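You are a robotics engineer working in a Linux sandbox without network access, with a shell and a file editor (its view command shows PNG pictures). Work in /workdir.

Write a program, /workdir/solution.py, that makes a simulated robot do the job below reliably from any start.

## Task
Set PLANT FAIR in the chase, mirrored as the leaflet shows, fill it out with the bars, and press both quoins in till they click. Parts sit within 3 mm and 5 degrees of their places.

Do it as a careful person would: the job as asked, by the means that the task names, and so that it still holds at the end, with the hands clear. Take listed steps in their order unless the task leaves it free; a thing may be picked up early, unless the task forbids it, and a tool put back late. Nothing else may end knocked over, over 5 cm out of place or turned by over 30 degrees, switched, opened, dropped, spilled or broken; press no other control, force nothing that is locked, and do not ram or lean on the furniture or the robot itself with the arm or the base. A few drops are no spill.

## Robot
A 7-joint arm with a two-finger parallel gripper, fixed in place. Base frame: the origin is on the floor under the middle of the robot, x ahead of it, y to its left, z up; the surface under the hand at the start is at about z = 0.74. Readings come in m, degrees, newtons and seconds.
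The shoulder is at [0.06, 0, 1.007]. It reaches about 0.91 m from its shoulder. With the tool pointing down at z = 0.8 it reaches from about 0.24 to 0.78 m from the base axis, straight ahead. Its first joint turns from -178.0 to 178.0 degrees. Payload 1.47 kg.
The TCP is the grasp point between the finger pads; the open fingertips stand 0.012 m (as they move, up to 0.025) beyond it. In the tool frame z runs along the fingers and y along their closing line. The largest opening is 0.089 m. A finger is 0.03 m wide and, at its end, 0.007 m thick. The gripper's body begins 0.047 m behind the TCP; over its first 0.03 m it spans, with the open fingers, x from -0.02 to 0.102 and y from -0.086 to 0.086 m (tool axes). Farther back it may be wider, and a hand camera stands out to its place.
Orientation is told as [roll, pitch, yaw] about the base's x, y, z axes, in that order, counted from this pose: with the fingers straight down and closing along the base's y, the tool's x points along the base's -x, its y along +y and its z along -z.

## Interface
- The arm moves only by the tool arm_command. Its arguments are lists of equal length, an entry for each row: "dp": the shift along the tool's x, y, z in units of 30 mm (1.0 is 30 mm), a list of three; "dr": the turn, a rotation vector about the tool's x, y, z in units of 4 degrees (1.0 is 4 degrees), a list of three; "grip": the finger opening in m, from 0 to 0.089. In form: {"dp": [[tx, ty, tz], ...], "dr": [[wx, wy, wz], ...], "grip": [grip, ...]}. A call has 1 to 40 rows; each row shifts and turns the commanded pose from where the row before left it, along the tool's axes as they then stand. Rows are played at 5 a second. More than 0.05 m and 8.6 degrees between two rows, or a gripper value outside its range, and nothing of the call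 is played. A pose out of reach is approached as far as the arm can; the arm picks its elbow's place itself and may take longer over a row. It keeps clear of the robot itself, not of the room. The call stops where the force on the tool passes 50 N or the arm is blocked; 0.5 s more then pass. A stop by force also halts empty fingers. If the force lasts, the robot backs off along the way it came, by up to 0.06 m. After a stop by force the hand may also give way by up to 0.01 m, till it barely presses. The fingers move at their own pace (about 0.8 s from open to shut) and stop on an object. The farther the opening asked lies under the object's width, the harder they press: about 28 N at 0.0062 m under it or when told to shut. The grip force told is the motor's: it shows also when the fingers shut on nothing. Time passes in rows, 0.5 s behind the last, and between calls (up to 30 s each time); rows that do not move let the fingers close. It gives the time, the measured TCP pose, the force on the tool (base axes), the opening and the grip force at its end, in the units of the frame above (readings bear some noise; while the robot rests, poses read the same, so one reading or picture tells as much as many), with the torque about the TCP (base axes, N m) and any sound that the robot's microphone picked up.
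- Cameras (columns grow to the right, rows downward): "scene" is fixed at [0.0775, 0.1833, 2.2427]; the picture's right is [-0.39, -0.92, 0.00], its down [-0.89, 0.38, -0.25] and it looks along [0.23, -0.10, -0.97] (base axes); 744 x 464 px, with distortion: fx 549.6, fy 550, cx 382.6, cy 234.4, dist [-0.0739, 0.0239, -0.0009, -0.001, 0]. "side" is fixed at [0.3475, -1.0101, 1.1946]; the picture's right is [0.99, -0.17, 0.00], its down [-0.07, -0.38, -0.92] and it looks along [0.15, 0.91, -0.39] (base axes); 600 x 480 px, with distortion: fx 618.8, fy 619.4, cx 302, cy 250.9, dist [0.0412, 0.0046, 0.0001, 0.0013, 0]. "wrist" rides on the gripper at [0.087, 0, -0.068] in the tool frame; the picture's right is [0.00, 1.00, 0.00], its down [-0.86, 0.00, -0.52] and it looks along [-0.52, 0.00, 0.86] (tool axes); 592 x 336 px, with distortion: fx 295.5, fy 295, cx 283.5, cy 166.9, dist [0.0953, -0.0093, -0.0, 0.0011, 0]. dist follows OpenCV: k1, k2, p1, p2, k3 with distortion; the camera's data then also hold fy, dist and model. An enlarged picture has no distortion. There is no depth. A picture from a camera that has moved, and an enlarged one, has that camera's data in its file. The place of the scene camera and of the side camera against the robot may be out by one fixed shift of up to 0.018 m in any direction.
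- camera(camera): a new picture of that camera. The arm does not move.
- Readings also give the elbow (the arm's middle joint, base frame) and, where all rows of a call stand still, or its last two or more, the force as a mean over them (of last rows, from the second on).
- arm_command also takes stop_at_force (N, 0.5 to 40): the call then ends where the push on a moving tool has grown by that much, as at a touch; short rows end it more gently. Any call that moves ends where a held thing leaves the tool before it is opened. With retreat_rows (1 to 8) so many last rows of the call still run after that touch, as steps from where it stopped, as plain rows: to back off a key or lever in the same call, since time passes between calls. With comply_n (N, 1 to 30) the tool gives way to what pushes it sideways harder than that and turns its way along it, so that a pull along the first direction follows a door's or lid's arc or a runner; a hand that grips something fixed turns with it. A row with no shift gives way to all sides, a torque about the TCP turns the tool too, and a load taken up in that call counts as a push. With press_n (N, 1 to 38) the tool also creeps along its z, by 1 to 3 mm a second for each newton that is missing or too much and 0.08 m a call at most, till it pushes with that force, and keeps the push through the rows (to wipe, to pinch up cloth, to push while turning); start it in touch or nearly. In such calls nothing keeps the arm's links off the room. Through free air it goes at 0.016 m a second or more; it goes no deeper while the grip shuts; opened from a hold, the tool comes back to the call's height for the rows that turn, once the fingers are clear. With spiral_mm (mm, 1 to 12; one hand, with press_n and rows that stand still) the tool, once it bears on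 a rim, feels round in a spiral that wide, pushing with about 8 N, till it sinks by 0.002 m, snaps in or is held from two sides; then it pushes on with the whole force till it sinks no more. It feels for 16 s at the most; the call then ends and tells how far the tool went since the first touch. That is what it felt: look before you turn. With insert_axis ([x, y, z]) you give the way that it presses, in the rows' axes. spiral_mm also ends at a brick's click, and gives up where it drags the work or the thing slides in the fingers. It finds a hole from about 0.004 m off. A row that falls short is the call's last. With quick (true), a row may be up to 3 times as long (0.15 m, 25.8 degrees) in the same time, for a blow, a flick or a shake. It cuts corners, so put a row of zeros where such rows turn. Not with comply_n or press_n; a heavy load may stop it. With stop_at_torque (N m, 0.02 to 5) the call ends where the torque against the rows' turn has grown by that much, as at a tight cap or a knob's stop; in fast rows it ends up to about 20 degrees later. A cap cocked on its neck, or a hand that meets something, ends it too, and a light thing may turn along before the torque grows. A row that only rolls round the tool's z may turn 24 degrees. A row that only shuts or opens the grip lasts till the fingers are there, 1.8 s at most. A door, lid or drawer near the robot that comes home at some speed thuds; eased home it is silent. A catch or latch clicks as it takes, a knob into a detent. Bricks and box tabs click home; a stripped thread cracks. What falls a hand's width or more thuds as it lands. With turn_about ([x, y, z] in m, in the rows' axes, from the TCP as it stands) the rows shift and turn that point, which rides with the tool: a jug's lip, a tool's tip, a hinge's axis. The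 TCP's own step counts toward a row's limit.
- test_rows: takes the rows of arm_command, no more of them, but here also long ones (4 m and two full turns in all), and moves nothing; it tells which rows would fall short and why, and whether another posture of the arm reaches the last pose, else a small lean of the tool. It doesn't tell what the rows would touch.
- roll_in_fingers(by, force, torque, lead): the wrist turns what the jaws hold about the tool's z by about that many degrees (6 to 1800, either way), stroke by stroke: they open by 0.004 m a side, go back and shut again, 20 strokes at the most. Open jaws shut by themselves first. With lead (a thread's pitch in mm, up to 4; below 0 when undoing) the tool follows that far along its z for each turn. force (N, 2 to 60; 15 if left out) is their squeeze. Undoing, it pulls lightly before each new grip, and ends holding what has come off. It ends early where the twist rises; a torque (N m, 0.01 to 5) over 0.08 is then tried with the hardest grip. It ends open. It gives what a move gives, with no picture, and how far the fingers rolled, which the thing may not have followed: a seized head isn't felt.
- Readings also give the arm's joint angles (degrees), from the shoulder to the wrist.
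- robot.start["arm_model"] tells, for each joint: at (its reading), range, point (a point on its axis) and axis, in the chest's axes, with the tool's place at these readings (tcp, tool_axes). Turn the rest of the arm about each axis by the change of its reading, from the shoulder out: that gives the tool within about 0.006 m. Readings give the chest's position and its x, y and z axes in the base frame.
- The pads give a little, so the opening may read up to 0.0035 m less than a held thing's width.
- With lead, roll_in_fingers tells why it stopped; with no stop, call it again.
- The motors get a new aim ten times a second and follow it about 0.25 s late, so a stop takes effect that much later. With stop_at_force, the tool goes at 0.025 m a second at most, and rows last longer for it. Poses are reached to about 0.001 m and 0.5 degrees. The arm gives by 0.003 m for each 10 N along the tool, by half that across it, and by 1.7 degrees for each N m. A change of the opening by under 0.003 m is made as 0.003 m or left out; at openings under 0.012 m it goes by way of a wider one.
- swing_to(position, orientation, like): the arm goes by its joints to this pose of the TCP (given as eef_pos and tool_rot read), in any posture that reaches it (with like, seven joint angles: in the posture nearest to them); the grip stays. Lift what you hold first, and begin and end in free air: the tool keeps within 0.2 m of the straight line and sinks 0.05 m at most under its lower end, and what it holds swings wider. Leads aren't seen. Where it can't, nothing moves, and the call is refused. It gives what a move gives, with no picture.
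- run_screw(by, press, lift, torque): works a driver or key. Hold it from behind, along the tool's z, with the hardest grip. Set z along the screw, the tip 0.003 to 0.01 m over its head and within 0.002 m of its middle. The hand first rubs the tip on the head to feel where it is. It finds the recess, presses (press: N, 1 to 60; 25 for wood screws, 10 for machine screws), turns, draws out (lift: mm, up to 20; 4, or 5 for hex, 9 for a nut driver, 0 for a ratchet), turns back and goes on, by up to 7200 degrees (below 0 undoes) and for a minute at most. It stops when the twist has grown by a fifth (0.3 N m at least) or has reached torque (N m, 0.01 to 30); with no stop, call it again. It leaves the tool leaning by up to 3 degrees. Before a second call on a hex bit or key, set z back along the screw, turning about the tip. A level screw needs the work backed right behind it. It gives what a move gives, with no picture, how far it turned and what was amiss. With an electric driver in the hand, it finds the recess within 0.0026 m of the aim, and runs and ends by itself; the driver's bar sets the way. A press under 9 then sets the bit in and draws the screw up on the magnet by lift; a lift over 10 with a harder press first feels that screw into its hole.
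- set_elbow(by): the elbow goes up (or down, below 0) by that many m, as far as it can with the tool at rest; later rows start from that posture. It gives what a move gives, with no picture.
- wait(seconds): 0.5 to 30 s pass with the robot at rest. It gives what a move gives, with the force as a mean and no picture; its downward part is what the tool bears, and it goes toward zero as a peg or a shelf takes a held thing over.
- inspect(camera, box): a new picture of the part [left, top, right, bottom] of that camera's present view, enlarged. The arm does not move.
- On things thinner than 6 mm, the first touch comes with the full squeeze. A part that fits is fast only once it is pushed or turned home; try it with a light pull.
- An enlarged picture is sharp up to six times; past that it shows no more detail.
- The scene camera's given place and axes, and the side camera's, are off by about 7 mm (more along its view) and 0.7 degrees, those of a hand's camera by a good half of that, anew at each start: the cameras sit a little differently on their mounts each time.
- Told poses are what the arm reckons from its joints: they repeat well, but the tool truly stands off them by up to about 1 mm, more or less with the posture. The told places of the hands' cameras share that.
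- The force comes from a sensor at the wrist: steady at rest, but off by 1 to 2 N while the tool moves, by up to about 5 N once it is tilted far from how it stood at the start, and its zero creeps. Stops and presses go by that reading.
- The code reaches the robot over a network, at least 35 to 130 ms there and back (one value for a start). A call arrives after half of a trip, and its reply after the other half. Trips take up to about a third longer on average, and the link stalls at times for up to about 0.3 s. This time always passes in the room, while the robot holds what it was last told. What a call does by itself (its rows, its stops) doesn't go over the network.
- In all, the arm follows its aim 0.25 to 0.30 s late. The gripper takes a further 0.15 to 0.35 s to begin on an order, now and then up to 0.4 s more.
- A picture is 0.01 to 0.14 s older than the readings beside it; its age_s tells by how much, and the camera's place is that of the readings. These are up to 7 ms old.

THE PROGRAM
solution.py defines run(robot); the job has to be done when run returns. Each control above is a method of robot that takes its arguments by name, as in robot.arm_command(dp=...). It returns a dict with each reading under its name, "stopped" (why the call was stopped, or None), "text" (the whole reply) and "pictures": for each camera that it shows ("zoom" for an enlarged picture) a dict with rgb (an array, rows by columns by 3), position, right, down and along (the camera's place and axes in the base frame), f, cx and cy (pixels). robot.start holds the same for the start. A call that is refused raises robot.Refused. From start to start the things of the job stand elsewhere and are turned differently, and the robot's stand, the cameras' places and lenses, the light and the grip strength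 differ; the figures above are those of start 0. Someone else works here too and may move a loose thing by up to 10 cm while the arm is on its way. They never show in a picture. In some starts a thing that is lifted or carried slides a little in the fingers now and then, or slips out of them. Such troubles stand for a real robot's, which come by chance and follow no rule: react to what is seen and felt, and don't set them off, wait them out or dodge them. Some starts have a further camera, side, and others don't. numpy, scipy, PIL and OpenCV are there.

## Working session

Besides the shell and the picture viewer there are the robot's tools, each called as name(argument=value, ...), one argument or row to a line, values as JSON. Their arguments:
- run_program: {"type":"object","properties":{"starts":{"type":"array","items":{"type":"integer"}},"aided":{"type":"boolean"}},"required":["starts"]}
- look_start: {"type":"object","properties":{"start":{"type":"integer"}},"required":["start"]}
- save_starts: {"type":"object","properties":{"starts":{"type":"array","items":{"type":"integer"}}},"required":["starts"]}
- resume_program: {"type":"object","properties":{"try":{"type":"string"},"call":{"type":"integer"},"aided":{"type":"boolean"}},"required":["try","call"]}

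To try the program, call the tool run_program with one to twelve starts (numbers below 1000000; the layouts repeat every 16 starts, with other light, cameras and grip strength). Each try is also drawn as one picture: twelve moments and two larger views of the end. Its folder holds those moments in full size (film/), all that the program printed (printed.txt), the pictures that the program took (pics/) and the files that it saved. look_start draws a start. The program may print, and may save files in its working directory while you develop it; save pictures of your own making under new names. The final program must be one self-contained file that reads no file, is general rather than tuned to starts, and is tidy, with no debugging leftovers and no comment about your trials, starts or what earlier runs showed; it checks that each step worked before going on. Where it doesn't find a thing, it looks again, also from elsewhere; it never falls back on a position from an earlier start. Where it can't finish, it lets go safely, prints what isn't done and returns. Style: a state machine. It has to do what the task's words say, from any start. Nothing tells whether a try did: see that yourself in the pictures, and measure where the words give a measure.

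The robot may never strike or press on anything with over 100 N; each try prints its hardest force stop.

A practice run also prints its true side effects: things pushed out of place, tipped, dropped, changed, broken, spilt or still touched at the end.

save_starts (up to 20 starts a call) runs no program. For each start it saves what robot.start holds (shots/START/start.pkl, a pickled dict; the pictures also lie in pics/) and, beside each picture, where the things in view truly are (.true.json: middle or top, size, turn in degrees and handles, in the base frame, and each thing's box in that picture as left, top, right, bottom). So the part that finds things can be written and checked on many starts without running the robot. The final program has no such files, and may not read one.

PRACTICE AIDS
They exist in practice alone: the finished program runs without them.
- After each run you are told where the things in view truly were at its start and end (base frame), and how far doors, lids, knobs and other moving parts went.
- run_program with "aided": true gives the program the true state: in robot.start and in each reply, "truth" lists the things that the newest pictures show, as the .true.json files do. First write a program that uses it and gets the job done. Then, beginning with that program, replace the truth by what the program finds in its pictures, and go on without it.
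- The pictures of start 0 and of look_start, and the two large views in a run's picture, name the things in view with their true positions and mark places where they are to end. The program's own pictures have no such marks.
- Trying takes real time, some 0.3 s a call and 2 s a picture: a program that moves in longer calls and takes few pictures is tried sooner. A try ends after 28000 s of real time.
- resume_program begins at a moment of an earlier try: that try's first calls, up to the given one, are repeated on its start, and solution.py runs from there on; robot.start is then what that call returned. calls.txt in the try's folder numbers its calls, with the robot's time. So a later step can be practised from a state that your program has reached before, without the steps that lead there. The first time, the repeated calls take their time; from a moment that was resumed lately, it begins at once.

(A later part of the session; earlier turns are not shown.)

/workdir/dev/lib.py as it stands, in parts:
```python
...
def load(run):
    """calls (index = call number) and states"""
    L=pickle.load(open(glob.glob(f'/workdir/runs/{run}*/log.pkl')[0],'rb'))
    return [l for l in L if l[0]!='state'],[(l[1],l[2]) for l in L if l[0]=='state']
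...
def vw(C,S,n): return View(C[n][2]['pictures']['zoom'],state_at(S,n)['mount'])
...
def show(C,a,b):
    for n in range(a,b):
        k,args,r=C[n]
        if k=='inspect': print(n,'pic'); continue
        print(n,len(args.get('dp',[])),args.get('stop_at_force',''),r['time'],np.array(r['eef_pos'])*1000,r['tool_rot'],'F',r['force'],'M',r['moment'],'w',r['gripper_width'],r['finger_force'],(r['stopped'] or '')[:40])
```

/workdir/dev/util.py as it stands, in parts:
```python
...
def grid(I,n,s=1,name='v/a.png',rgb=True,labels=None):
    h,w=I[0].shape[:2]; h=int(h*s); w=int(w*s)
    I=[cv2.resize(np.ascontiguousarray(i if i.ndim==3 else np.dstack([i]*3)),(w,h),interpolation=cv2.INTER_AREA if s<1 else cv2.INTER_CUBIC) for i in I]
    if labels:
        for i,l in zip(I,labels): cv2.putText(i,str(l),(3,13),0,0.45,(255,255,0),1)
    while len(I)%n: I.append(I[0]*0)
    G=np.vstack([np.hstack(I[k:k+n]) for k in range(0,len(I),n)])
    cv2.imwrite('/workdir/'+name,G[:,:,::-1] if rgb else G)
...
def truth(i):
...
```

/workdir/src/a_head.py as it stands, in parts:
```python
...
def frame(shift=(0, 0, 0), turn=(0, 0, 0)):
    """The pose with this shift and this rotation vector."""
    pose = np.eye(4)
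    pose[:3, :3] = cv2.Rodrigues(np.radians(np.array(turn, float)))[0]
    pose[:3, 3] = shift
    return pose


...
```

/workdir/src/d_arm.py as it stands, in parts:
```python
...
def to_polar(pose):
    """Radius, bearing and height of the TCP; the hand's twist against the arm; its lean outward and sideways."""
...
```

```bash
cd /workdir; cat src/f_job.py src/z_dev.py dev/lib.py dev/exp1.py build.sh
```

```text
# ------------------------------------------------------------------------------------ the job

TABLE = 740.0           # roughly; the fingers feel for the true height
CARRY = 42.0            # a carried part's foot keeps this far over the table
LOOK = 310.0            # from the camera to a part that it looks at
PUSHER = 7.5            # from the middle of the shut fingers to their back


class Job:
    """The state machine: each state does one step, checks it, and returns the next state."""

    def __init__(self, robot):
        self.arm = Arm(robot)
        self.slots = forme()
        self.table, self.grey, self.chase, self.fixtures = TABLE, None, None, None
        self.parts, self.surveys = [], 0
        self.slot = self.grasp = self.planner = self.held = None

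    def run(self):
        self.arm.swing(self.over(around_shoulder(400, 0, TABLE)))
        state = self.find_chase
        while state:
            trace(self, state)
            try:
                state = state()
            except Setback as trouble:
                print('Setback:', trouble)
                state = self.recover

    # -- looking

    def over(self, point, height=480):
        """The pose from which the camera looks straight down at this point."""
        radius, bearing = to_polar(frame(point))[:2]
        middle = around_shoulder(np.clip(radius, 380, 730), bearing, self.table)
        return viewpoint(middle, hand(middle, bearing, SIGHT), height)

    def view_from(self, pose, box=FAR_BOX):
        self.arm.move(pose, rest=2)
        return self.arm.look(box)

    def survey(self):
        """Views of the whole table, each time from a little elsewhere."""
        shift = (0, 9, -9)[self.surveys % 3]
        self.surveys += 1
        stations = [(420, 18), (420, 54), *[(730, bearing) for bearing in (52, 26, 0, -26, -52)], (420, -54), (420, -18)]
        return [self.view_from(self.over(around_shoulder(radius, bearing + shift, self.table)))
                for radius, bearing in stations]

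    def take_stock(self, views):
        survey = Survey(views, self.table, self.grey)
        self.parts = survey.find_parts(self.chase)
        self.fixtures = survey.fixtures(self.chase, self.parts)
        say('stock', len(self.parts))

    def look_again(self, point):
        """Brings the parts around this point up to date."""
        view = self.view_from(self.over(point, 400))
        found = [part for part in Survey([view], self.table, self.grey).find_parts(self.chase)
                 if view.shows(view.project(part.footprint(5))).all()]
        self.parts = found + [part for part in self.parts if not view.shows(view.project(part.footprint(10))).all()
                              and all(other.distance(part.pose[:, 3]) > 10 for other in found)]

    # -- states

    def find_chase(self):
        self.views = self.survey()
        survey = Survey(self.views, self.table)
        self.grey, self.chase = survey.grey, survey.find_chase()
        if self.chase is not None:
            return self.calibrate
        return self.find_chase if self.surveys < 3 else self.finish

    def calibrate(self):
        """Measures the chase and the camera's seat on the hand, by touch and from several sides."""
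        arm, middle, yaw = self.arm, self.chase[:3, 3], yaw_of(self.chase)
        views = [self.view_from(viewpoint(apply(self.chase, (0, aside, 0)), hand(middle, yaw + twist, tilt), distance),
                                HELD_BOX)
                 for aside, twist, tilt, distance in ((-130, 0, 28, 420), (130, 0, 28, 420), (-20, 90, 0, 320),
                                                      (0, 0, -8, 320), (20, -90, 0, 320))]
        fits = [fit_edges(view, CHASE_EDGES, self.chase, (7, 7, 5, 0.5, 0.5, 2)) for view in views]
        if min(score for _, score in fits) < 0.6:
            return self.find_chase if self.surveys < 3 else self.finish
        arm.opening = 0.0
        arm.move(on_floor(hand(middle, yaw - 90), 0, middle[2] + 35))
        touched = not arm.feel(raised(arm.pose, -28)) or not arm.feel(raised(arm.pose, -20), 3, 0.8)
        bed = arm.pose[2, 3] - fingertips(0)
        arm.move(raised(arm.pose, 60))
        arm.opening = OPEN
        if not touched:
            return self.finish
        marks = np.array([(*corner, z) for corner in OPENING for z in (0, WALL_HIGH)])

        def misses(x):
            chase, mount = flat(x[6], x[7], bed, x[8]), frame(x[:3], x[3:6])
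            return np.concatenate([x[:3] / 10, x[3:6]] + [
                (view.project(apply(chase, marks), view.told @ mount) - view.project(apply(seen, marks))).ravel()
                for view, (seen, _) in zip(views, fits)])
        x = least_squares(misses, [0, 0, 0, 0, 0, 0, *middle[:2], yaw]).x
        say('cal', x, bed, np.std(misses(x)), [round(float(s), 2) for _, s in fits])
        self.chase, arm.mount, self.table = flat(x[6], x[7], bed, x[8]), frame(x[:3], x[3:6]), bed - BED_HIGH
        for view in self.views:
            view.pose = view.told @ arm.mount
        self.take_stock(self.views)
        return self.choose

    def search(self):
        self.take_stock(self.survey())
        return self.choose

    def choose(self):
        """Takes the next empty place, a part for it and a grasp."""
        self.slot = slot = next((slot for slot in self.slots if slot.part is None), None)
        if slot is None:
            return self.finish
        slot.tries += 1
        if slot.tries > 8:
            return self.finish
        for part in sorted((part for part in self.parts if part.shape.name == slot.name),
                           key=lambda part: part.distance(SHOULDER)):
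            others = [other for other in self.parts + [s.part for s in self.slots if s.part] if other is not part]
            self.planner = planner = Planner(self.fixtures, self.table, others, part)
            self.grasp = (planner.grasp_to_set(slot, self.chase) if part.shape.upright is None
                          else planner.grasp_to_turn()) or planner.grasp_to_fetch()
            if self.grasp:
                say(slot.name, self.grasp.purpose, to_polar(self.grasp.pose()), self.grasp.opening)
                return self.approach
        return self.search

    def approach(self):
        """Looks at the part from over its grasp."""
        part = self.grasp.part
        self.arm.opening = OPEN
        view = self.view_from(viewpoint(apply(part.pose, part.shape.size * (0, 0, 0.5)), self.grasp.pose(), LOOK))
        pose, score = fit_edges(view, part.shape.edges, part.pose, (1.5, 1.5, 0, 0, 0, 1.5))
        say('  seen', round(float(score), 2), (inverse(part.pose) @ pose)[:3, 3], part.turn_to(pose))
        if score < 0.5:
            return self.search
        part.pose = pose
        return self.pick

    def pick(self):
        arm, grasp = self.arm, self.grasp
        pose = grasp.pose()
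        arm.opening = grasp.opening
        arm.move(pose @ frame((0, 0, -30 / -pose[2, 2])), rest=2)
        if not arm.feel(pose, rest=2):
            raise Setback(f'the fingers met something on the way to the {self.slot.name}')
        arm.grip(0)
        arm.grip(0)
        self.held = inverse(grasp.hold)
        self.held[[0, 2], 3] = (inverse(arm.pose) @ grasp.part.pose)[[0, 2], 3] if grasp.purpose == 'set' else self.held[[0, 2], 3]
        self.picked = arm.pose
        say('  grip', arm.width, grasp.width, (inverse(pose) @ arm.pose)[:3, 3], arm.reply['force'])
        self.parts.remove(self.planner.part)
        if arm.width < min(grasp.part.shape.size) - 4:
            raise Setback(f'the fingers missed the {self.slot.name}')
        return {'set': self.carry, 'fetch': self.set_aside, 'turn': self.turn_over}[grasp.purpose]

    def bring(self, goal):
        """Carries the held part to over this pose, turning it well away from the leaflet."""
        arm = self.arm
        ends = [raised(pose, self.table + CARRY - (pose @ self.held)[2, 3]) for pose in (arm.pose, goal)]
        inner = [from_polar(np.clip(polar[0], 400, 570), *polar[1:]) for polar in map(to_polar, ends)]
        arm.move(ends[0], pace=15)
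        arm.move(*inner, ends[1], pace=30, rest=2)
        self.check_grip()

    def check_grip(self):
        if self.arm.width < min(self.grasp.part.shape.size) - 4:
            raise Setback(f'the {self.slot.name} has slipped out')

    def let_go(self, extra):
        """Opens the fingers and draws them back."""
        arm = self.arm
        arm.grip(arm.width + extra)
        arm.grip(arm.opening)
        arm.move(arm.pose @ frame((0, 0, -40)), pace=15)
        arm.opening, self.held = OPEN, None

    def set_aside(self):
        """Puts the held part on a free spot within easy reach."""
        arm = self.arm
        spot = self.planner.spot(self.picked, self.held, arm.width)
        if spot is None:
            spot = self.picked
        self.bring(spot)
        arm.move(raised(spot, 30))
        arm.feel(raised(spot, 0.3), 3)
        point = (arm.pose @ self.held)[:3, 3]
        self.let_go(14)
        self.look_again(point)
        return self.choose

    def turn_over(self):
        arm, grasp = self.arm, self.grasp
        end = grasp.part.pose @ grasp.after
        arm.move(raised(arm.pose, 25), raised(end, 25), raised(end, 8), pace=15)
        self.check_grip()
        arm.feel(end, 3, 1.5)
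        self.let_go(12)
        self.look_again(grasp.part.pose[:3, 3])
        return self.choose

    def goal(self, offset, foot):
        """The TCP's pose that holds the part this far beside its place and this high over the bed."""
        return self.chase @ flat(*offset, foot) @ self.slot.place @ inverse(self.held)

    def carry(self):
        """Brings the part over its place and looks how it sits in the fingers."""
        arm, shape = self.arm, self.grasp.part.shape
        self.bring(self.goal(self.slot.entry, 0))
        across = np.abs(self.held[1, :3]) > 0.5
        spread = np.r_[np.where(across, 0.3, 2), np.where(across, 2, 0.3)]
        pose, score = fit_edges(arm.look(HELD_BOX), shape.edges, arm.pose @ self.held, spread)
        slide = inverse(arm.pose @ self.held) @ pose
        say('  held', round(float(score), 2), slide[:3, 3], turn_of(slide), arm.width)
        self.held = inverse(arm.pose) @ pose
        return self.insert

    def insert(self):
        arm, slot = self.arm, self.slot
        foot = max(0.4, on_floor(self.goal(slot.entry, 0), arm.width, self.chase[2, 3] + slot.floor)[2, 3]
                   - self.goal(slot.entry, 0)[2, 3])
        arm.move(self.goal(slot.entry, 26), rest=2)
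        arm.trim(self.goal(slot.entry, 26))
        free = arm.feel(self.goal(slot.entry, foot), 4, 2.5, rest=2)
        say('  down', free, foot, (inverse(self.chase @ slot.place) @ arm.pose @ self.held)[:3, 3], arm.reply['force'])
        if not free and (inverse(self.chase) @ arm.pose @ self.held)[2, 3] > foot + 2:
            return self.carry
        if slot.entry != slot.drop:
            arm.feel(self.goal(slot.drop, foot), 6, 1, rest=2)
        at = inverse(self.chase) @ arm.pose @ self.held
        say('  at', at[:3, 3] - slot.place[:3, 3], turn_of(inverse(slot.place) @ at), arm.reply['force'])
        self.let_go(5)
        if any(slot.drop):
            self.push(np.sign(-np.array(slot.drop)), np.linalg.norm(slot.drop))
        return self.check

    def push(self, direction, length):
        """Pushes the part home with the backs of the shut fingers."""
        arm, slot = self.arm, self.slot
        shape, direction = SHAPES[slot.name], np.append(direction, 0)
        back = abs(shape.size @ (direction @ slot.place[:3, :3])) / 2 + PUSHER
        yaw = yaw_of(self.chase) + angle_of(direction) + 90
        yaw = yaw_of(arm.pose) + wrap(yaw - yaw_of(arm.pose), 180)

        def behind(gap, height):
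            point = apply(self.chase, slot.place[:3, 3] - (back + gap) * direction)
            return on_floor(hand(point, yaw), 0, point[2] + height)
        arm.opening = 0.0
        arm.move(behind(length + 5, 30), rest=3)
        arm.feel(behind(length + 5, 4))
        free = arm.feel(behind(3, 4), 5, 3) and arm.feel(behind(-2, 4), 4, 0.7)
        say('  push', free, (inverse(self.chase) @ arm.pose)[:3, 3] - (inverse(self.chase) @ behind(0, 4))[:3, 3], arm.reply['force'])
        arm.move(frame(self.chase[:3, :3] @ (-3 * direction)) @ arm.pose, behind(5, 35), pace=15)
        arm.opening = OPEN

    def check(self):
        """Looks whether the part sits in its place."""
        slot, shape = self.slot, SHAPES[self.slot.name]
        place = self.chase @ slot.place
        view = self.view_from(viewpoint(apply(place, shape.size * UP), self.arm.pose, LOOK))
        tops = shape.edges[shape.edges[:, 0, 2] > shape.size[2] - 0.1]
        pose, score = fit_edges(view, tops, place, (1, 1, 0, 0, 0, 1))
        off = inverse(self.chase) @ pose
        say('  check', round(float(score), 2), off[:3, 3] - slot.place[:3, 3], wrap(yaw_of(off) - yaw_of(slot.place)))
        slot.part = Part(shape, pose)
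        return self.lock if shape.colour == 'brass' else self.choose

    def lock(self):
        """Presses the quoin down till it clicks."""
        arm, place = self.arm, self.chase @ self.slot.place
        arm.opening = 0.0
        arm.move(on_floor(hand(place[:3, 3], yaw_of(arm.pose)), 0, place[2, 3] + 36), rest=2)
        arm.feel(raised(arm.pose, -22), 3, 1.5)
        say('  touch', arm.pose[2, 3] - fingertips(0) - place[2, 3], arm.reply['text'])
        for force in (12, 24, 36):
            arm.play([], rest=10, press_n=force)
            say('  press', arm.pose[2, 3] - fingertips(0) - place[2, 3], arm.reply['text'])
        arm.move(raised(arm.pose, 40), pace=15)
        arm.opening = OPEN
        return self.choose

    def recover(self):
        arm = self.arm
        arm.grip(arm.width + 10)
        arm.move(raised(arm.pose, 60))
        arm.opening, self.held = OPEN, None
        return self.search

    def finish(self):
        self.view_from(self.over(self.chase[:3, 3], 320))
        missing = [slot.name for slot in self.slots if slot.part is None]
        print('Not done: ' + ', '.join(missing) if missing else 'The forme is set and locked.')
        return None


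def run(robot):
    Job(robot).run()


# ---- development only
import pickle
DEBUG=[]; LOG=[]; LINES=[]
np.set_printoptions(precision=2,suppress=True,linewidth=200)
class Rec:
    def __init__(s,r): s.r=r; s.start=r.start; s.Refused=r.Refused; s.n=0; s.t=0; LOG.append(('start',{},{k:v for k,v in r.start.items() if k!='pictures'}))
    def __getattr__(s,n):
        def f(**k):
            r=getattr(s.r,n)(**k); s.n+=1; s.t=r.get('time',s.t); LOG.append((n,k,r))
            if r.get('stopped') and 'changed by as much' not in r['stopped']: say('   !!',r['stopped'])
            for key in r:
                if 'reach' in key or 'sound' in key or 'heard' in key or 'microphone' in key: say('   !!',key,r[key])
            return r
        return f
def say(*a):
    LINES.append(' '.join(str(round(float(x),2)) if isinstance(x,(float,np.floating)) else str(x) for x in a))
def trace(job,state):
    r=job.arm.robot
    LOG.append(('state',state.__name__,dict(call=r.n,slot=job.slot and job.slot.name,chase=job.chase,mount=job.arm.mount,held=job.held,grey=job.grey,table=job.table,parts=[(p.shape.name,p.shape.upright,p.pose) for p in job.parts],grasp=job.grasp and (job.grasp.purpose,job.grasp.part.shape.name,job.grasp.part.shape.upright,job.grasp.part.pose,job.grasp.hold))))
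    if state.__name__ in ('choose','search','recover','finish'): say('#',state.__name__,'call',r.n,'t',r.t,'q',job.arm.reply['joint angles'])
    if r.n>1500: raise RuntimeError('too long')
_run=run
def run(robot):
    import traceback
    try: _run(Rec(robot))
    except Exception: say(traceback.format_exc()); print(traceback.format_exc()[-600:])
    finally:
        pickle.dump(LOG,open('log.pkl','wb')); open('trace.txt','w').write('\n'.join(LINES)+'\n')
import glob,pickle,sys,time
sys.path.insert(0,'/workdir/dev')
from util import grid,truth
for f in sorted(glob.glob('/workdir/src/[a-y]_*.py')): exec(compile(open(f).read(),f,'exec'),globals())
np.set_printoptions(precision=2,suppress=True,linewidth=200)
def draw(view,items,s=2):
    im=cv2.resize(view.rgb.astype('uint8'),None,fx=s,fy=s,interpolation=cv2.INTER_CUBIC)
    for edges,pose in items:
        for u in view.project(apply(pose,facing(view,edges,pose)[:,0])):
            cv2.circle(im,tuple((((u+.5)*s-.5)*16).astype(int)),10,(255,0,255),-1,cv2.LINE_AA,4)
    return im
def survey(s):
    L=pickle.load(open(f'/workdir/runs/008_start{s}/log.pkl','rb')); x=pickle.load(open(f'/workdir/dev/cal{s}.pkl','rb'))
    return [View(l['pic'],frame(x[:3],x[3:6])) for l in L], flat(x[6],x[7],748.1,x[8])
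DEBUG=[]
def say(*a): pass
def load(run):
    """calls (index = call number) and states"""
    L=pickle.load(open(glob.glob(f'/workdir/runs/{run}*/log.pkl')[0],'rb'))
    return [l for l in L if l[0]!='state'],[(l[1],l[2]) for l in L if l[0]=='state']
def state_at(S,n): return [s for _,s in S if s['call']<n][-1]
def vw(C,S,n): return View(C[n][2]['pictures']['zoom'],state_at(S,n)['mount'])
def pose_of(r):
    p=frame(1000*np.array(r['eef_pos'])); p[:3,:3]=Rotation.from_euler('xyz',r['tool_rot'],degrees=True).as_matrix()*(-1,1,-1); return p
def show(C,a,b):
    for n in range(a,b):
        k,args,r=C[n]
        if k=='inspect': print(n,'pic'); continue
        print(n,len(args.get('dp',[])),args.get('stop_at_force',''),r['time'],np.array(r['eef_pos'])*1000,r['tool_rot'],'F',r['force'],'M',r['moment'],'w',r['gripper_width'],r['finger_force'],(r['stopped'] or '')[:40])

def _run(robot):
    arm=Arm(robot); ch=flat(604.99,-10.2,748.2,0.04)
    arm.opening=0.0
    def at(x,y,h,yaw): return on_floor(hand(apply(ch,(x,y,0)),yaw),0,748.2+h)
    arm.move(at(40,0,40,-90),rest=3)
    for yaw,x0,hs in ((-90,50,(14,12,9,6,2)),(0,46,(14,8,2))):
        arm.move(at(40,0,40,yaw),rest=3)
        for h in hs:
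            arm.move(at(x0,0,h+1,yaw),rest=3); arm.trim(at(x0,0,h,yaw))
            free=arm.feel(at(68,0,h,yaw),3,0.7,rest=0)
            p=(inverse(ch)@arm.pose)[:3,3]
            say(yaw,'tip below wall top',16.1-(p[2]-24.3),'thick',HEAD-p[0],free,arm.reply['force'])
    arm.move(at(40,0,60,0))
#!/bin/sh
cd /workdir && cat src/[a-z]_*.py > solution.py && python3 -c "import ast;ast.parse(open('solution.py').read())" && wc -l solution.py
```

```bash
cd /workdir
ls runs/009_start1 runs/009_start1/film | head -50; cat runs/009_start1/trace.txt | head -50; ls start0/pics; cat shots/0/*wrist*.true.json | head -c 1500; ls shots/0 shots/0/pics
```

```text
runs/009_start1:
calls.txt
film
film.png
log.pkl
pics
printed.txt
solution.py
trace.txt

runs/009_start1/film:
00_0s.png
01_47s.png
02_104s.png
03_160s.png
04_245s.png
05_374s.png
06_570s.png
07_738s.png
08_908s.png
09_1062s.png
10_1306s.png
11_1564s.png
cal [ -3.     3.1    4.89   0.08  -0.51  -0.03 604.99 -10.2    0.04] 748.2 0.25 [0.73, 0.76, 0.88, 0.87, 0.88]
stock 18
# choose call 33 t 52.8 q [7.3, 24.5, -10.2, 108.3, 5.5, 47.5, 84.3]
long metal bar set [328.28  -4.26 768.21  70.92   0.     0.  ] 36.6
  seen 0.96 [ 0.22 -0.73  0.  ] 0.02
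  grip 24.7 24.6 [ 0.11 -0.41 -0.29] [0.0, 0.1, 0.1]
  held 0.78 [0.72 0.35 0.2 ] [-0.12  0.26  0.1 ] 24.7
  down True 0.4 [-0.12 14.42  0.86] [0.1, 0.6, -0.9]
  at [-14.42  -0.12   0.86] [-0.02  0.16 -0.04] [0.1, 0.6, -0.9]
  push False [-10.69  -0.02   5.  ] [0.1, 0.0, 2.3]
  check 0.59 [ 0.35 -0.6   0.  ] 0.07
# choose call 56 t 96.8 q [5.8, 26.1, -6.0, 79.0, 2.9, 75.1, -90.8]
short metal bar fetch [721.43 -47.05 770.28 -48.68   7.92  -9.01] 36.6
  seen 0.96 [-0.3  -0.84  0.  ] 0.01
  grip 0.0 24.6 [ 0.14 -0.34 -0.5 ] [0.3, 0.3, 0.1]
# recover call 62 t 111.9 q [-24.7, 66.2, -37.7, 59.4, 29.6, 55.9, 39.8]
# search call 64 t 114.6 q [-24.5, 61.3, -38.9, 58.2, 27.6, 61.7, 40.1]
stock 16
# choose call 82 t 142.8 q [15.3, -40.7, -16.1, 131.2, -15.4, 68.1, 13.3]
short metal bar fetch [750.18 -43.22 770.28 -52.48   7.31  -9.52] 36.6
   !! out of reach, approached as far as the arm can row 17 (row 17: the arm is stretched; short by 0.02 m and 3.0 degrees)
# recover call 83 t 152.2 q [-32.1, 63.4, -28.2, 22.4, 16.0, 88.7, 49.9]
   !! out of reach, approached as far as the arm can row 1 (row 1: the arm is stretched; short by 0.027 m and 0.0 degrees)
# recover call 85 t 154.1 q [-33.5, 65.2, -27.2, 18.0, 15.5, 90.8, 50.4]
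   !! out of reach, approached as far as the arm can row 1 (row 1: the arm is stretched; short by 0.025 m and 0.0 degrees)
# recover call 87 t 156.1 q [-33.5, 64.5, -26.7, 18.6, 15.0, 90.9, 50.3]
   !! out of reach, approached as far as the arm can row 1 (row 1: the arm is stretched; short by 0.024 m and 0.0 degrees)
# recover call 89 t 158.1 q [-32.6, 62.4, -26.7, 21.8, 14.5, 90.0, 50.0]
   !! out of reach, approached as far as the arm can row 1 (row 1: the arm is stretched; short by 0.028 m and 0.0 degrees)
# recover call 91 t 160.2 q [-32.3, 61.7, -26.8, 22.8, 14.8, 89.6, 49.9]
   !! out of reach, approached as far as the arm can row 1 (row 1: the arm is stretched; short by 0.027 m and 0.0 degrees)
# recover call 93 t 162.2 q [-32.4, 61.3, -26.8, 22.9, 14.7, 89.8, 49.8]
   !! out of reach, approached as far as the arm can row 1 (row 1: the arm is stretched; short by 0.027 m and 0.0 degrees)
# recover call 95 t 164.2 q [-32.2, 60.9, -26.9, 23.0, 14.7, 90.1, 49.7]
   !! out of reach, approached as far as the arm can row 1 (row 1: the arm is stretched; short by 0.025 m and 0.0 degrees)
# recover call 97 t 166.5 q [-33.1, 61.7, -26.5, 20.5, 14.6, 91.5, 49.9]
   !! out of reach, approached as far as the arm can row 1 (row 1: the arm is stretched; short by 0.027 m and 0.0 degrees)
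# recover call 99 t 168.9 q [-33.1, 61.5, -26.2, 20.4, 14.3, 91.8, 49.9]
   !! out of reach, approached as far as the arm can row 1 (row 1: the arm is stretched; short by 0.026 m and 0.0 degrees)
# recover call 101 t 170.9 q [-32.6, 60.0, -26.0, 22.4, 13.8, 91.3, 49.7]
   !! out of reach, approached as far as the arm can row 1 (row 1: the arm is stretched; short by 0.028 m and 0.0 degrees)
# recover call 103 t 172.9 q [-32.9, 60.1, -25.6, 21.7, 13.5, 91.7, 49.8]
   !! out of reach, approached as far as the arm can row 1 (row 1: the arm is stretched; short by 0.027 m and 0.0 degrees)
# recover call 105 t 175.0 q [-32.7, 59.4, -25.5, 22.5, 13.2, 91.6, 49.7]
   !! out of reach, approached as far as the arm can row 1 (row 1: the arm is stretched; short by 0.021 m and 0.0 degrees)
# recover call 107 t 177.0 q [-32.7, 58.4, -25.2, 22.8, 13.1, 91.9, 49.6]
   !! out of reach, approached as far as the arm can row 1 (row 1: the arm is stretched; short by 0.027 m and 0.0 degrees)
# recover call 109 t 179.0 q [-32.6, 58.1, -25.3, 22.9, 13.1, 92.2, 49.6]
   !! out of reach, approached as far as the arm can row 1 (row 1: the arm is stretched; short by 0.027 m and 0.0 degrees)
# recover call 111 t 180.9 q [-32.7, 57.8, -25.2, 22.9, 13.0, 92.3, 49.5]
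000_scene.json
000_scene.png
000_side.json
000_side.png
000_wrist.json
000_wrist.png
shots/0:
pics
start.pkl

shots/0/pics:
000_scene.json
000_scene.png
000_scene.true.json
000_side.json
000_side.png
000_side.true.json
000_wrist.json
000_wrist.png
000_wrist.true.jsoncat: 'shots/0/*wrist*.true.json': No such file or directory
```

View /workdir/start0/pics/000_side.png

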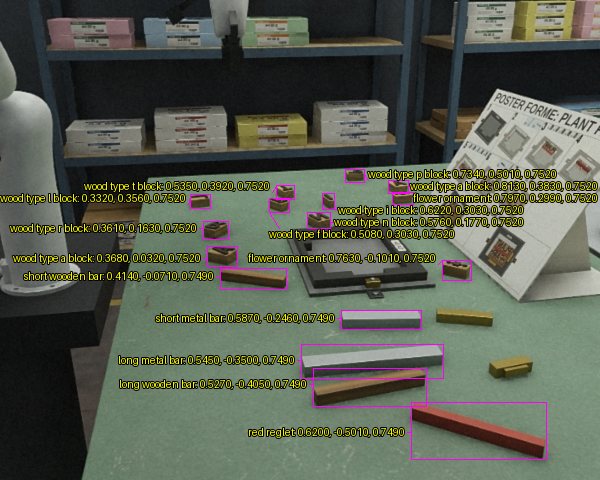

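```bash
cd /workdir; python3 -c "
exec(open('dev/lib.py').read())
C,S=load('009')
show(C,34,57)
v=vw(C,S,56)
cv2.imwrite('v/a.png',cv2.resize(v.rgb.astype('uint8')[...,::-1],None,fx=1.6,fy=1.6))
print(C[53][2]['text'])
"
```

```text
34 26  63.9 [390.8 -17.6 970.2] [-0.2, 0.3, -113.3] F [0.2, 0.4, 0.1] M [-0.06, 0.03, 0.0] w 0.0885 0.1 
35 pic
36 7  66.0 [388.4 -25.  798.2] [0.2, -0.3, -113.2] F [0.1, 0.4, 0.6] M [-0.07, 0.0, 0.0] w 0.0369 0.0 
37 10 4.0 68.6 [387.8 -24.2 768.3] [0.0, 0.2, -113.2] F [0.4, 0.1, -0.2] M [-0.02, 0.05, 0.0] w 0.0369 0.1 
38 3  70.3 [387.8 -24.3 768.5] [0.0, 0.3, -113.7] F [0.3, -0.1, 0.0] M [0.05, 0.04, 0.01] w 0.0247 27.8 
39 3  71.5 [387.8 -24.2 768.5] [0.0, 0.3, -113.7] F [0.0, 0.1, 0.1] M [0.04, -0.02, 0.01] w 0.0247 28.0 
40 4  72.9 [388.  -23.4 811.6] [0.0, 0.3, -113.7] F [-0.2, 0.5, -1.3] M [-0.05, -0.04, -0.01] w 0.0247 27.6 
41 14  76.3 [648.5   6.9 808.6] [0.0, 0.0, -90.1] F [0.0, 0.2, -0.8] M [-0.02, -0.01, 0.0] w 0.0247 28.1 
42 pic
43 3  77.5 [649.4   4.6 802.3] [-0.1, 0.0, -89.6] F [0.0, 0.4, -0.9] M [-0.05, -0.01, 0.0] w 0.0247 27.8 
44 3  78.7 [649.5   4.6 802. ] [-0.6, 0.1, -90.1] F [0.2, 0.2, -0.8] M [-0.01, 0.02, 0.01] w 0.0247 28.1 
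45 3  79.9 [648.9   5.5 802.7] [0.0, 0.6, -90.1] F [0.1, 0.4, -1.2] M [-0.04, 0.01, 0.0] w 0.0247 28.2 
46 3  81.1 [649.5   4.5 802.4] [-0.1, 0.1, -90.1] F [-0.1, 0.3, -0.9] M [-0.03, -0.02, 0.0] w 0.0247 28.1 
47 13 4 84.3 [648.7   5.  777.2] [-0.1, 0.1, -90.1] F [0.1, 0.6, -0.9] M [-0.07, 0.01, 0.0] w 0.0247 28.1 
48 3  85.9 [647.5   5.1 776.9] [-0.2, 0.1, -90.1] F [-2.5, 0.9, 0.4] M [-0.12, 0.05, 0.01] w 0.0289 0.1 
49 3  87.0 [647.5   5.1 776.9] [-0.2, 0.1, -90.1] F [-2.5, 0.8, 0.5] M [-0.1, 0.05, 0.0] w 0.0289 0.0 
50 4  88.4 [649.4   4.9 817.9] [0.0, 0.1, -90.1] F [0.3, 0.7, 0.0] M [-0.11, 0.04, -0.01] w 0.0293 0.1 
51 4  89.8 [623.3 -10.  802.3] [0.0, 0.1, -90.1] F [0.5, 0.2, 0.1] M [-0.03, 0.06, 0.0] w 0.0 20.7 
52 7 4.0 91.9 [624.3  -9.9 781.6] [0.0, 0.1, -90.1] F [0.4, 0.3, 0.9] M [-0.06, 0.04, 0.0] w 0.0 20.2 stopped in row 7: the force on the tool 
53 6 5 93.4 [632.2 -10.2 781.5] [0.1, 0.1, -90.1] F [0.1, 0.0, 2.3] M [-0.06, -0.04, 0.0] w 0.0 20.5 stopped in row 5: the force on the tool 
54 4  94.8 [636.9 -10.2 805. ] [0.0, 0.1, -89.6] F [-0.2, -0.2, -0.1] M [0.02, -0.03, 0.0] w 0.0 20.9 
55 7  96.8 [662.4  14.2 986.7] [0.0, 0.1, -89.6] F [0.1, 0.4, 0.0] M [-0.06, 0.01, 0.0] w 0.0889 0.1 
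56 pic
time: 93.4
eef_pos: [0.6322, -0.0102, 0.7815]
tool_rot: [0.1, 0.1, -90.1]
force: [0.1, 0.0, 2.3]
moment: [-0.06, -0.04, 0.0]
gripper_width: 0.0
finger_force: 20.5
joint angles: [5.2, 33.4, -7.0, 103.3, 5.7, 43.5, -94.7]
elbow: [0.2648, 0.0122, 1.2232]
joints allow a turn about the tool's z of: [300.0, -120.0]
chest position: [0.0001, -0.0003, 1.0068]
chest axes: [[1.0, 0.0, 0.0001], [0.0, 1.0, 0.0], [-0.0001, 0.0, 1.0]]
stopped in row 5: the force on the tool changed by as much as was asked; the commanded pose now lies on the row's line, as far along as the tool got
```

View /workdir/v/a.png

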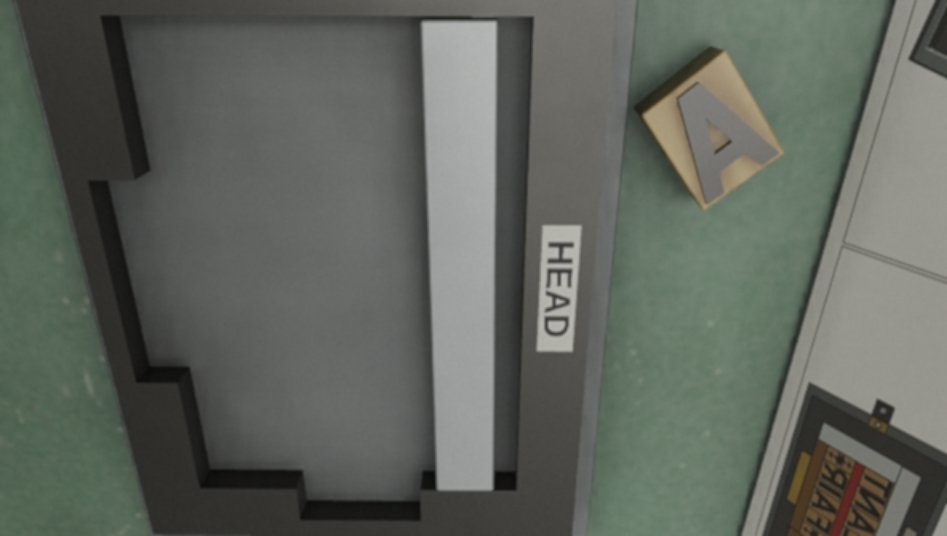

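```bash
cd /workdir; cat dev/util.py | sed -n 1,40p; python3 - <<'E'
exec(open('dev/lib.py').read())
import json
P=[]
for i in range(16):
    T=truth(i)
    for k,v in (T.items() if isinstance(T,dict) else enumerate(T)):
        P.append((i,k,v))
print(P[:3],len(P))
E
```

```text
import pickle,cv2,numpy as np
def grid(I,n,s=1,name='v/a.png',rgb=True,labels=None):
    h,w=I[0].shape[:2]; h=int(h*s); w=int(w*s)
    I=[cv2.resize(np.ascontiguousarray(i if i.ndim==3 else np.dstack([i]*3)),(w,h),interpolation=cv2.INTER_AREA if s<1 else cv2.INTER_CUBIC) for i in I]
    if labels:
        for i,l in zip(I,labels): cv2.putText(i,str(l),(3,13),0,0.45,(255,255,0),1)
    while len(I)%n: I.append(I[0]*0)
    G=np.vstack([np.hstack(I[k:k+n]) for k in range(0,len(I),n)])
    cv2.imwrite('/workdir/'+name,G[:,:,::-1] if rgb else G)
def project(pic,P):
    A=np.array([pic['right'],pic['down'],pic['along']])
    c=(np.asarray(P)-pic['position'])@A.T
    x=c[...,0]/c[...,2]; y=c[...,1]/c[...,2]
    if 'dist' in pic:
        k1,k2,p1,p2,k3=pic['dist']; r2=x*x+y*y; s=1+k1*r2+k2*r2**2+k3*r2**3
        x,y=x*s+2*p1*x*y+p2*(r2+2*x*x),y*s+p1*(r2+2*y*y)+2*p2*x*y
    return np.stack([pic['f']*x+pic['cx'],pic.get('fy',pic['f'])*y+pic['cy']],-1)
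def rect(pic,c,z,half,res):
    """top view: up=+x, left=+y"""
    hx,hy=half
    X,Y=np.meshgrid(c[0]-np.arange(-hx,hx,res),c[1]-np.arange(-hy,hy,res),indexing='ij')
    uv=project(pic,np.stack([X,Y,X*0+z],-1)).astype('float32')
    return cv2.remap(pic['rgb'],uv[...,0],uv[...,1],cv2.INTER_LINEAR)
import json
def truth(i):
    T={}
    for c in ['scene','wrist','side']:
        j=json.load(open(f'/workdir/shots/{i}/pics/000_{c}.true.json'))
        for k,v in j.items():
            if isinstance(v,list):
                for e in v: T[(e['name'],tuple(e['centre']))]=e
    return list(T.values())
[(0, 0, {'name': 'long metal bar', 'centre': [0.545, -0.35, 0.749], 'size': [0.184, 0.025, 0.017], 'yaw': -1.0, 'tilt': 0, 'foot_top_z': [0.74, 0.757], 'box': [301, 344, 443, 378]}), (0, 1, {'name': 'short metal bar', 'centre': [0.587, -0.246, 0.749], 'size': [0.114, 0.025, 0.017], 'yaw': 172.0, 'tilt': 0, 'foot_top_z': [0.74, 0.757], 'box': [341, 310, 421, 329]}), (0, 2, {'name': 'red reglet', 'centre': [0.62, -0.501, 0.749], 'size': [0.142, 0.013, 0.017], 'yaw': 144.0, 'tilt': 0, 'foot_top_z': [0.74, 0.757], 'box': [411, 402, 546, 459]})] 256
```

```bash
cd /workdir; python3 - <<'E'
exec(open('dev/lib.py').read())
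import matplotlib
E
python3 - <<'E'
exec(open('/workdir/dev/lib.py').read())
im=np.full((800,1500,3),255,'uint8')
R=[]
for i in range(16):
    for e in truth(i):
        x,y=np.array(e['centre'][:2])*1000
        r,b=to_polar(frame((x,y,0)))[:2]; R.append((r,b,x,y))
        cv2.circle(im,(int(750-y),int(950-x)),4,(200,0,0) if 'bar' in e['name'] or 'reglet' in e['name'] else (0,0,200),-1)
for r in (380,590,724,800): cv2.circle(im,(750,890),r,(0,160,0),1)
R=np.array(R); print(R.min(0),R.max(0))
grid([im],1,0.6)
E
```

```text
[ 309.66  -54.28  318.   -580.  ] [869.38  61.34 857.   617.  ]Traceback (most recent call last):
  File "<stdin>", line 2, in <module>
ModuleNotFoundError: No module named 'matplotlib'
```

View /workdir/v/a.png

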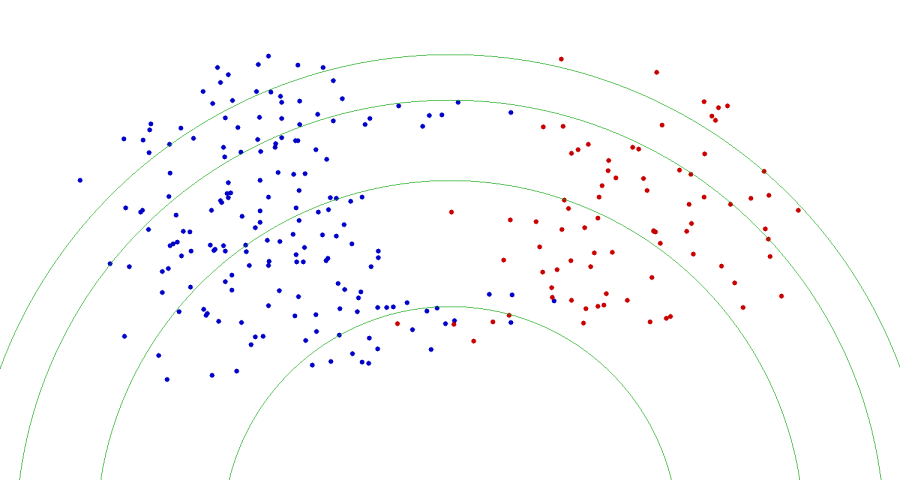

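```bash
cd /workdir; python3 - <<'E'
exec(open('/workdir/dev/lib.py').read())
for i in range(16):
    for e in truth(i):
        x,y=np.array(e['centre'][:2])*1000
        if abs(x-600)<60 and abs(y)<100: print(i,e)
from PIL import Image
I=[]
for i in range(16):
    im=np.array(Image.open(f'shots/{i}/pics/000_scene.png').convert('RGB')); I.append(im[60:330,190:570])
grid(I,4,1,labels=list(range(16)))
E
```

```text
14 {'name': 'short metal bar', 'centre': [0.597, -0.002, 0.749], 'size': [0.114, 0.025, 0.017], 'yaw': 15.0, 'tilt': 0, 'foot_top_z': [0.74, 0.757], 'box': [303, 299, 355, 326]}
```

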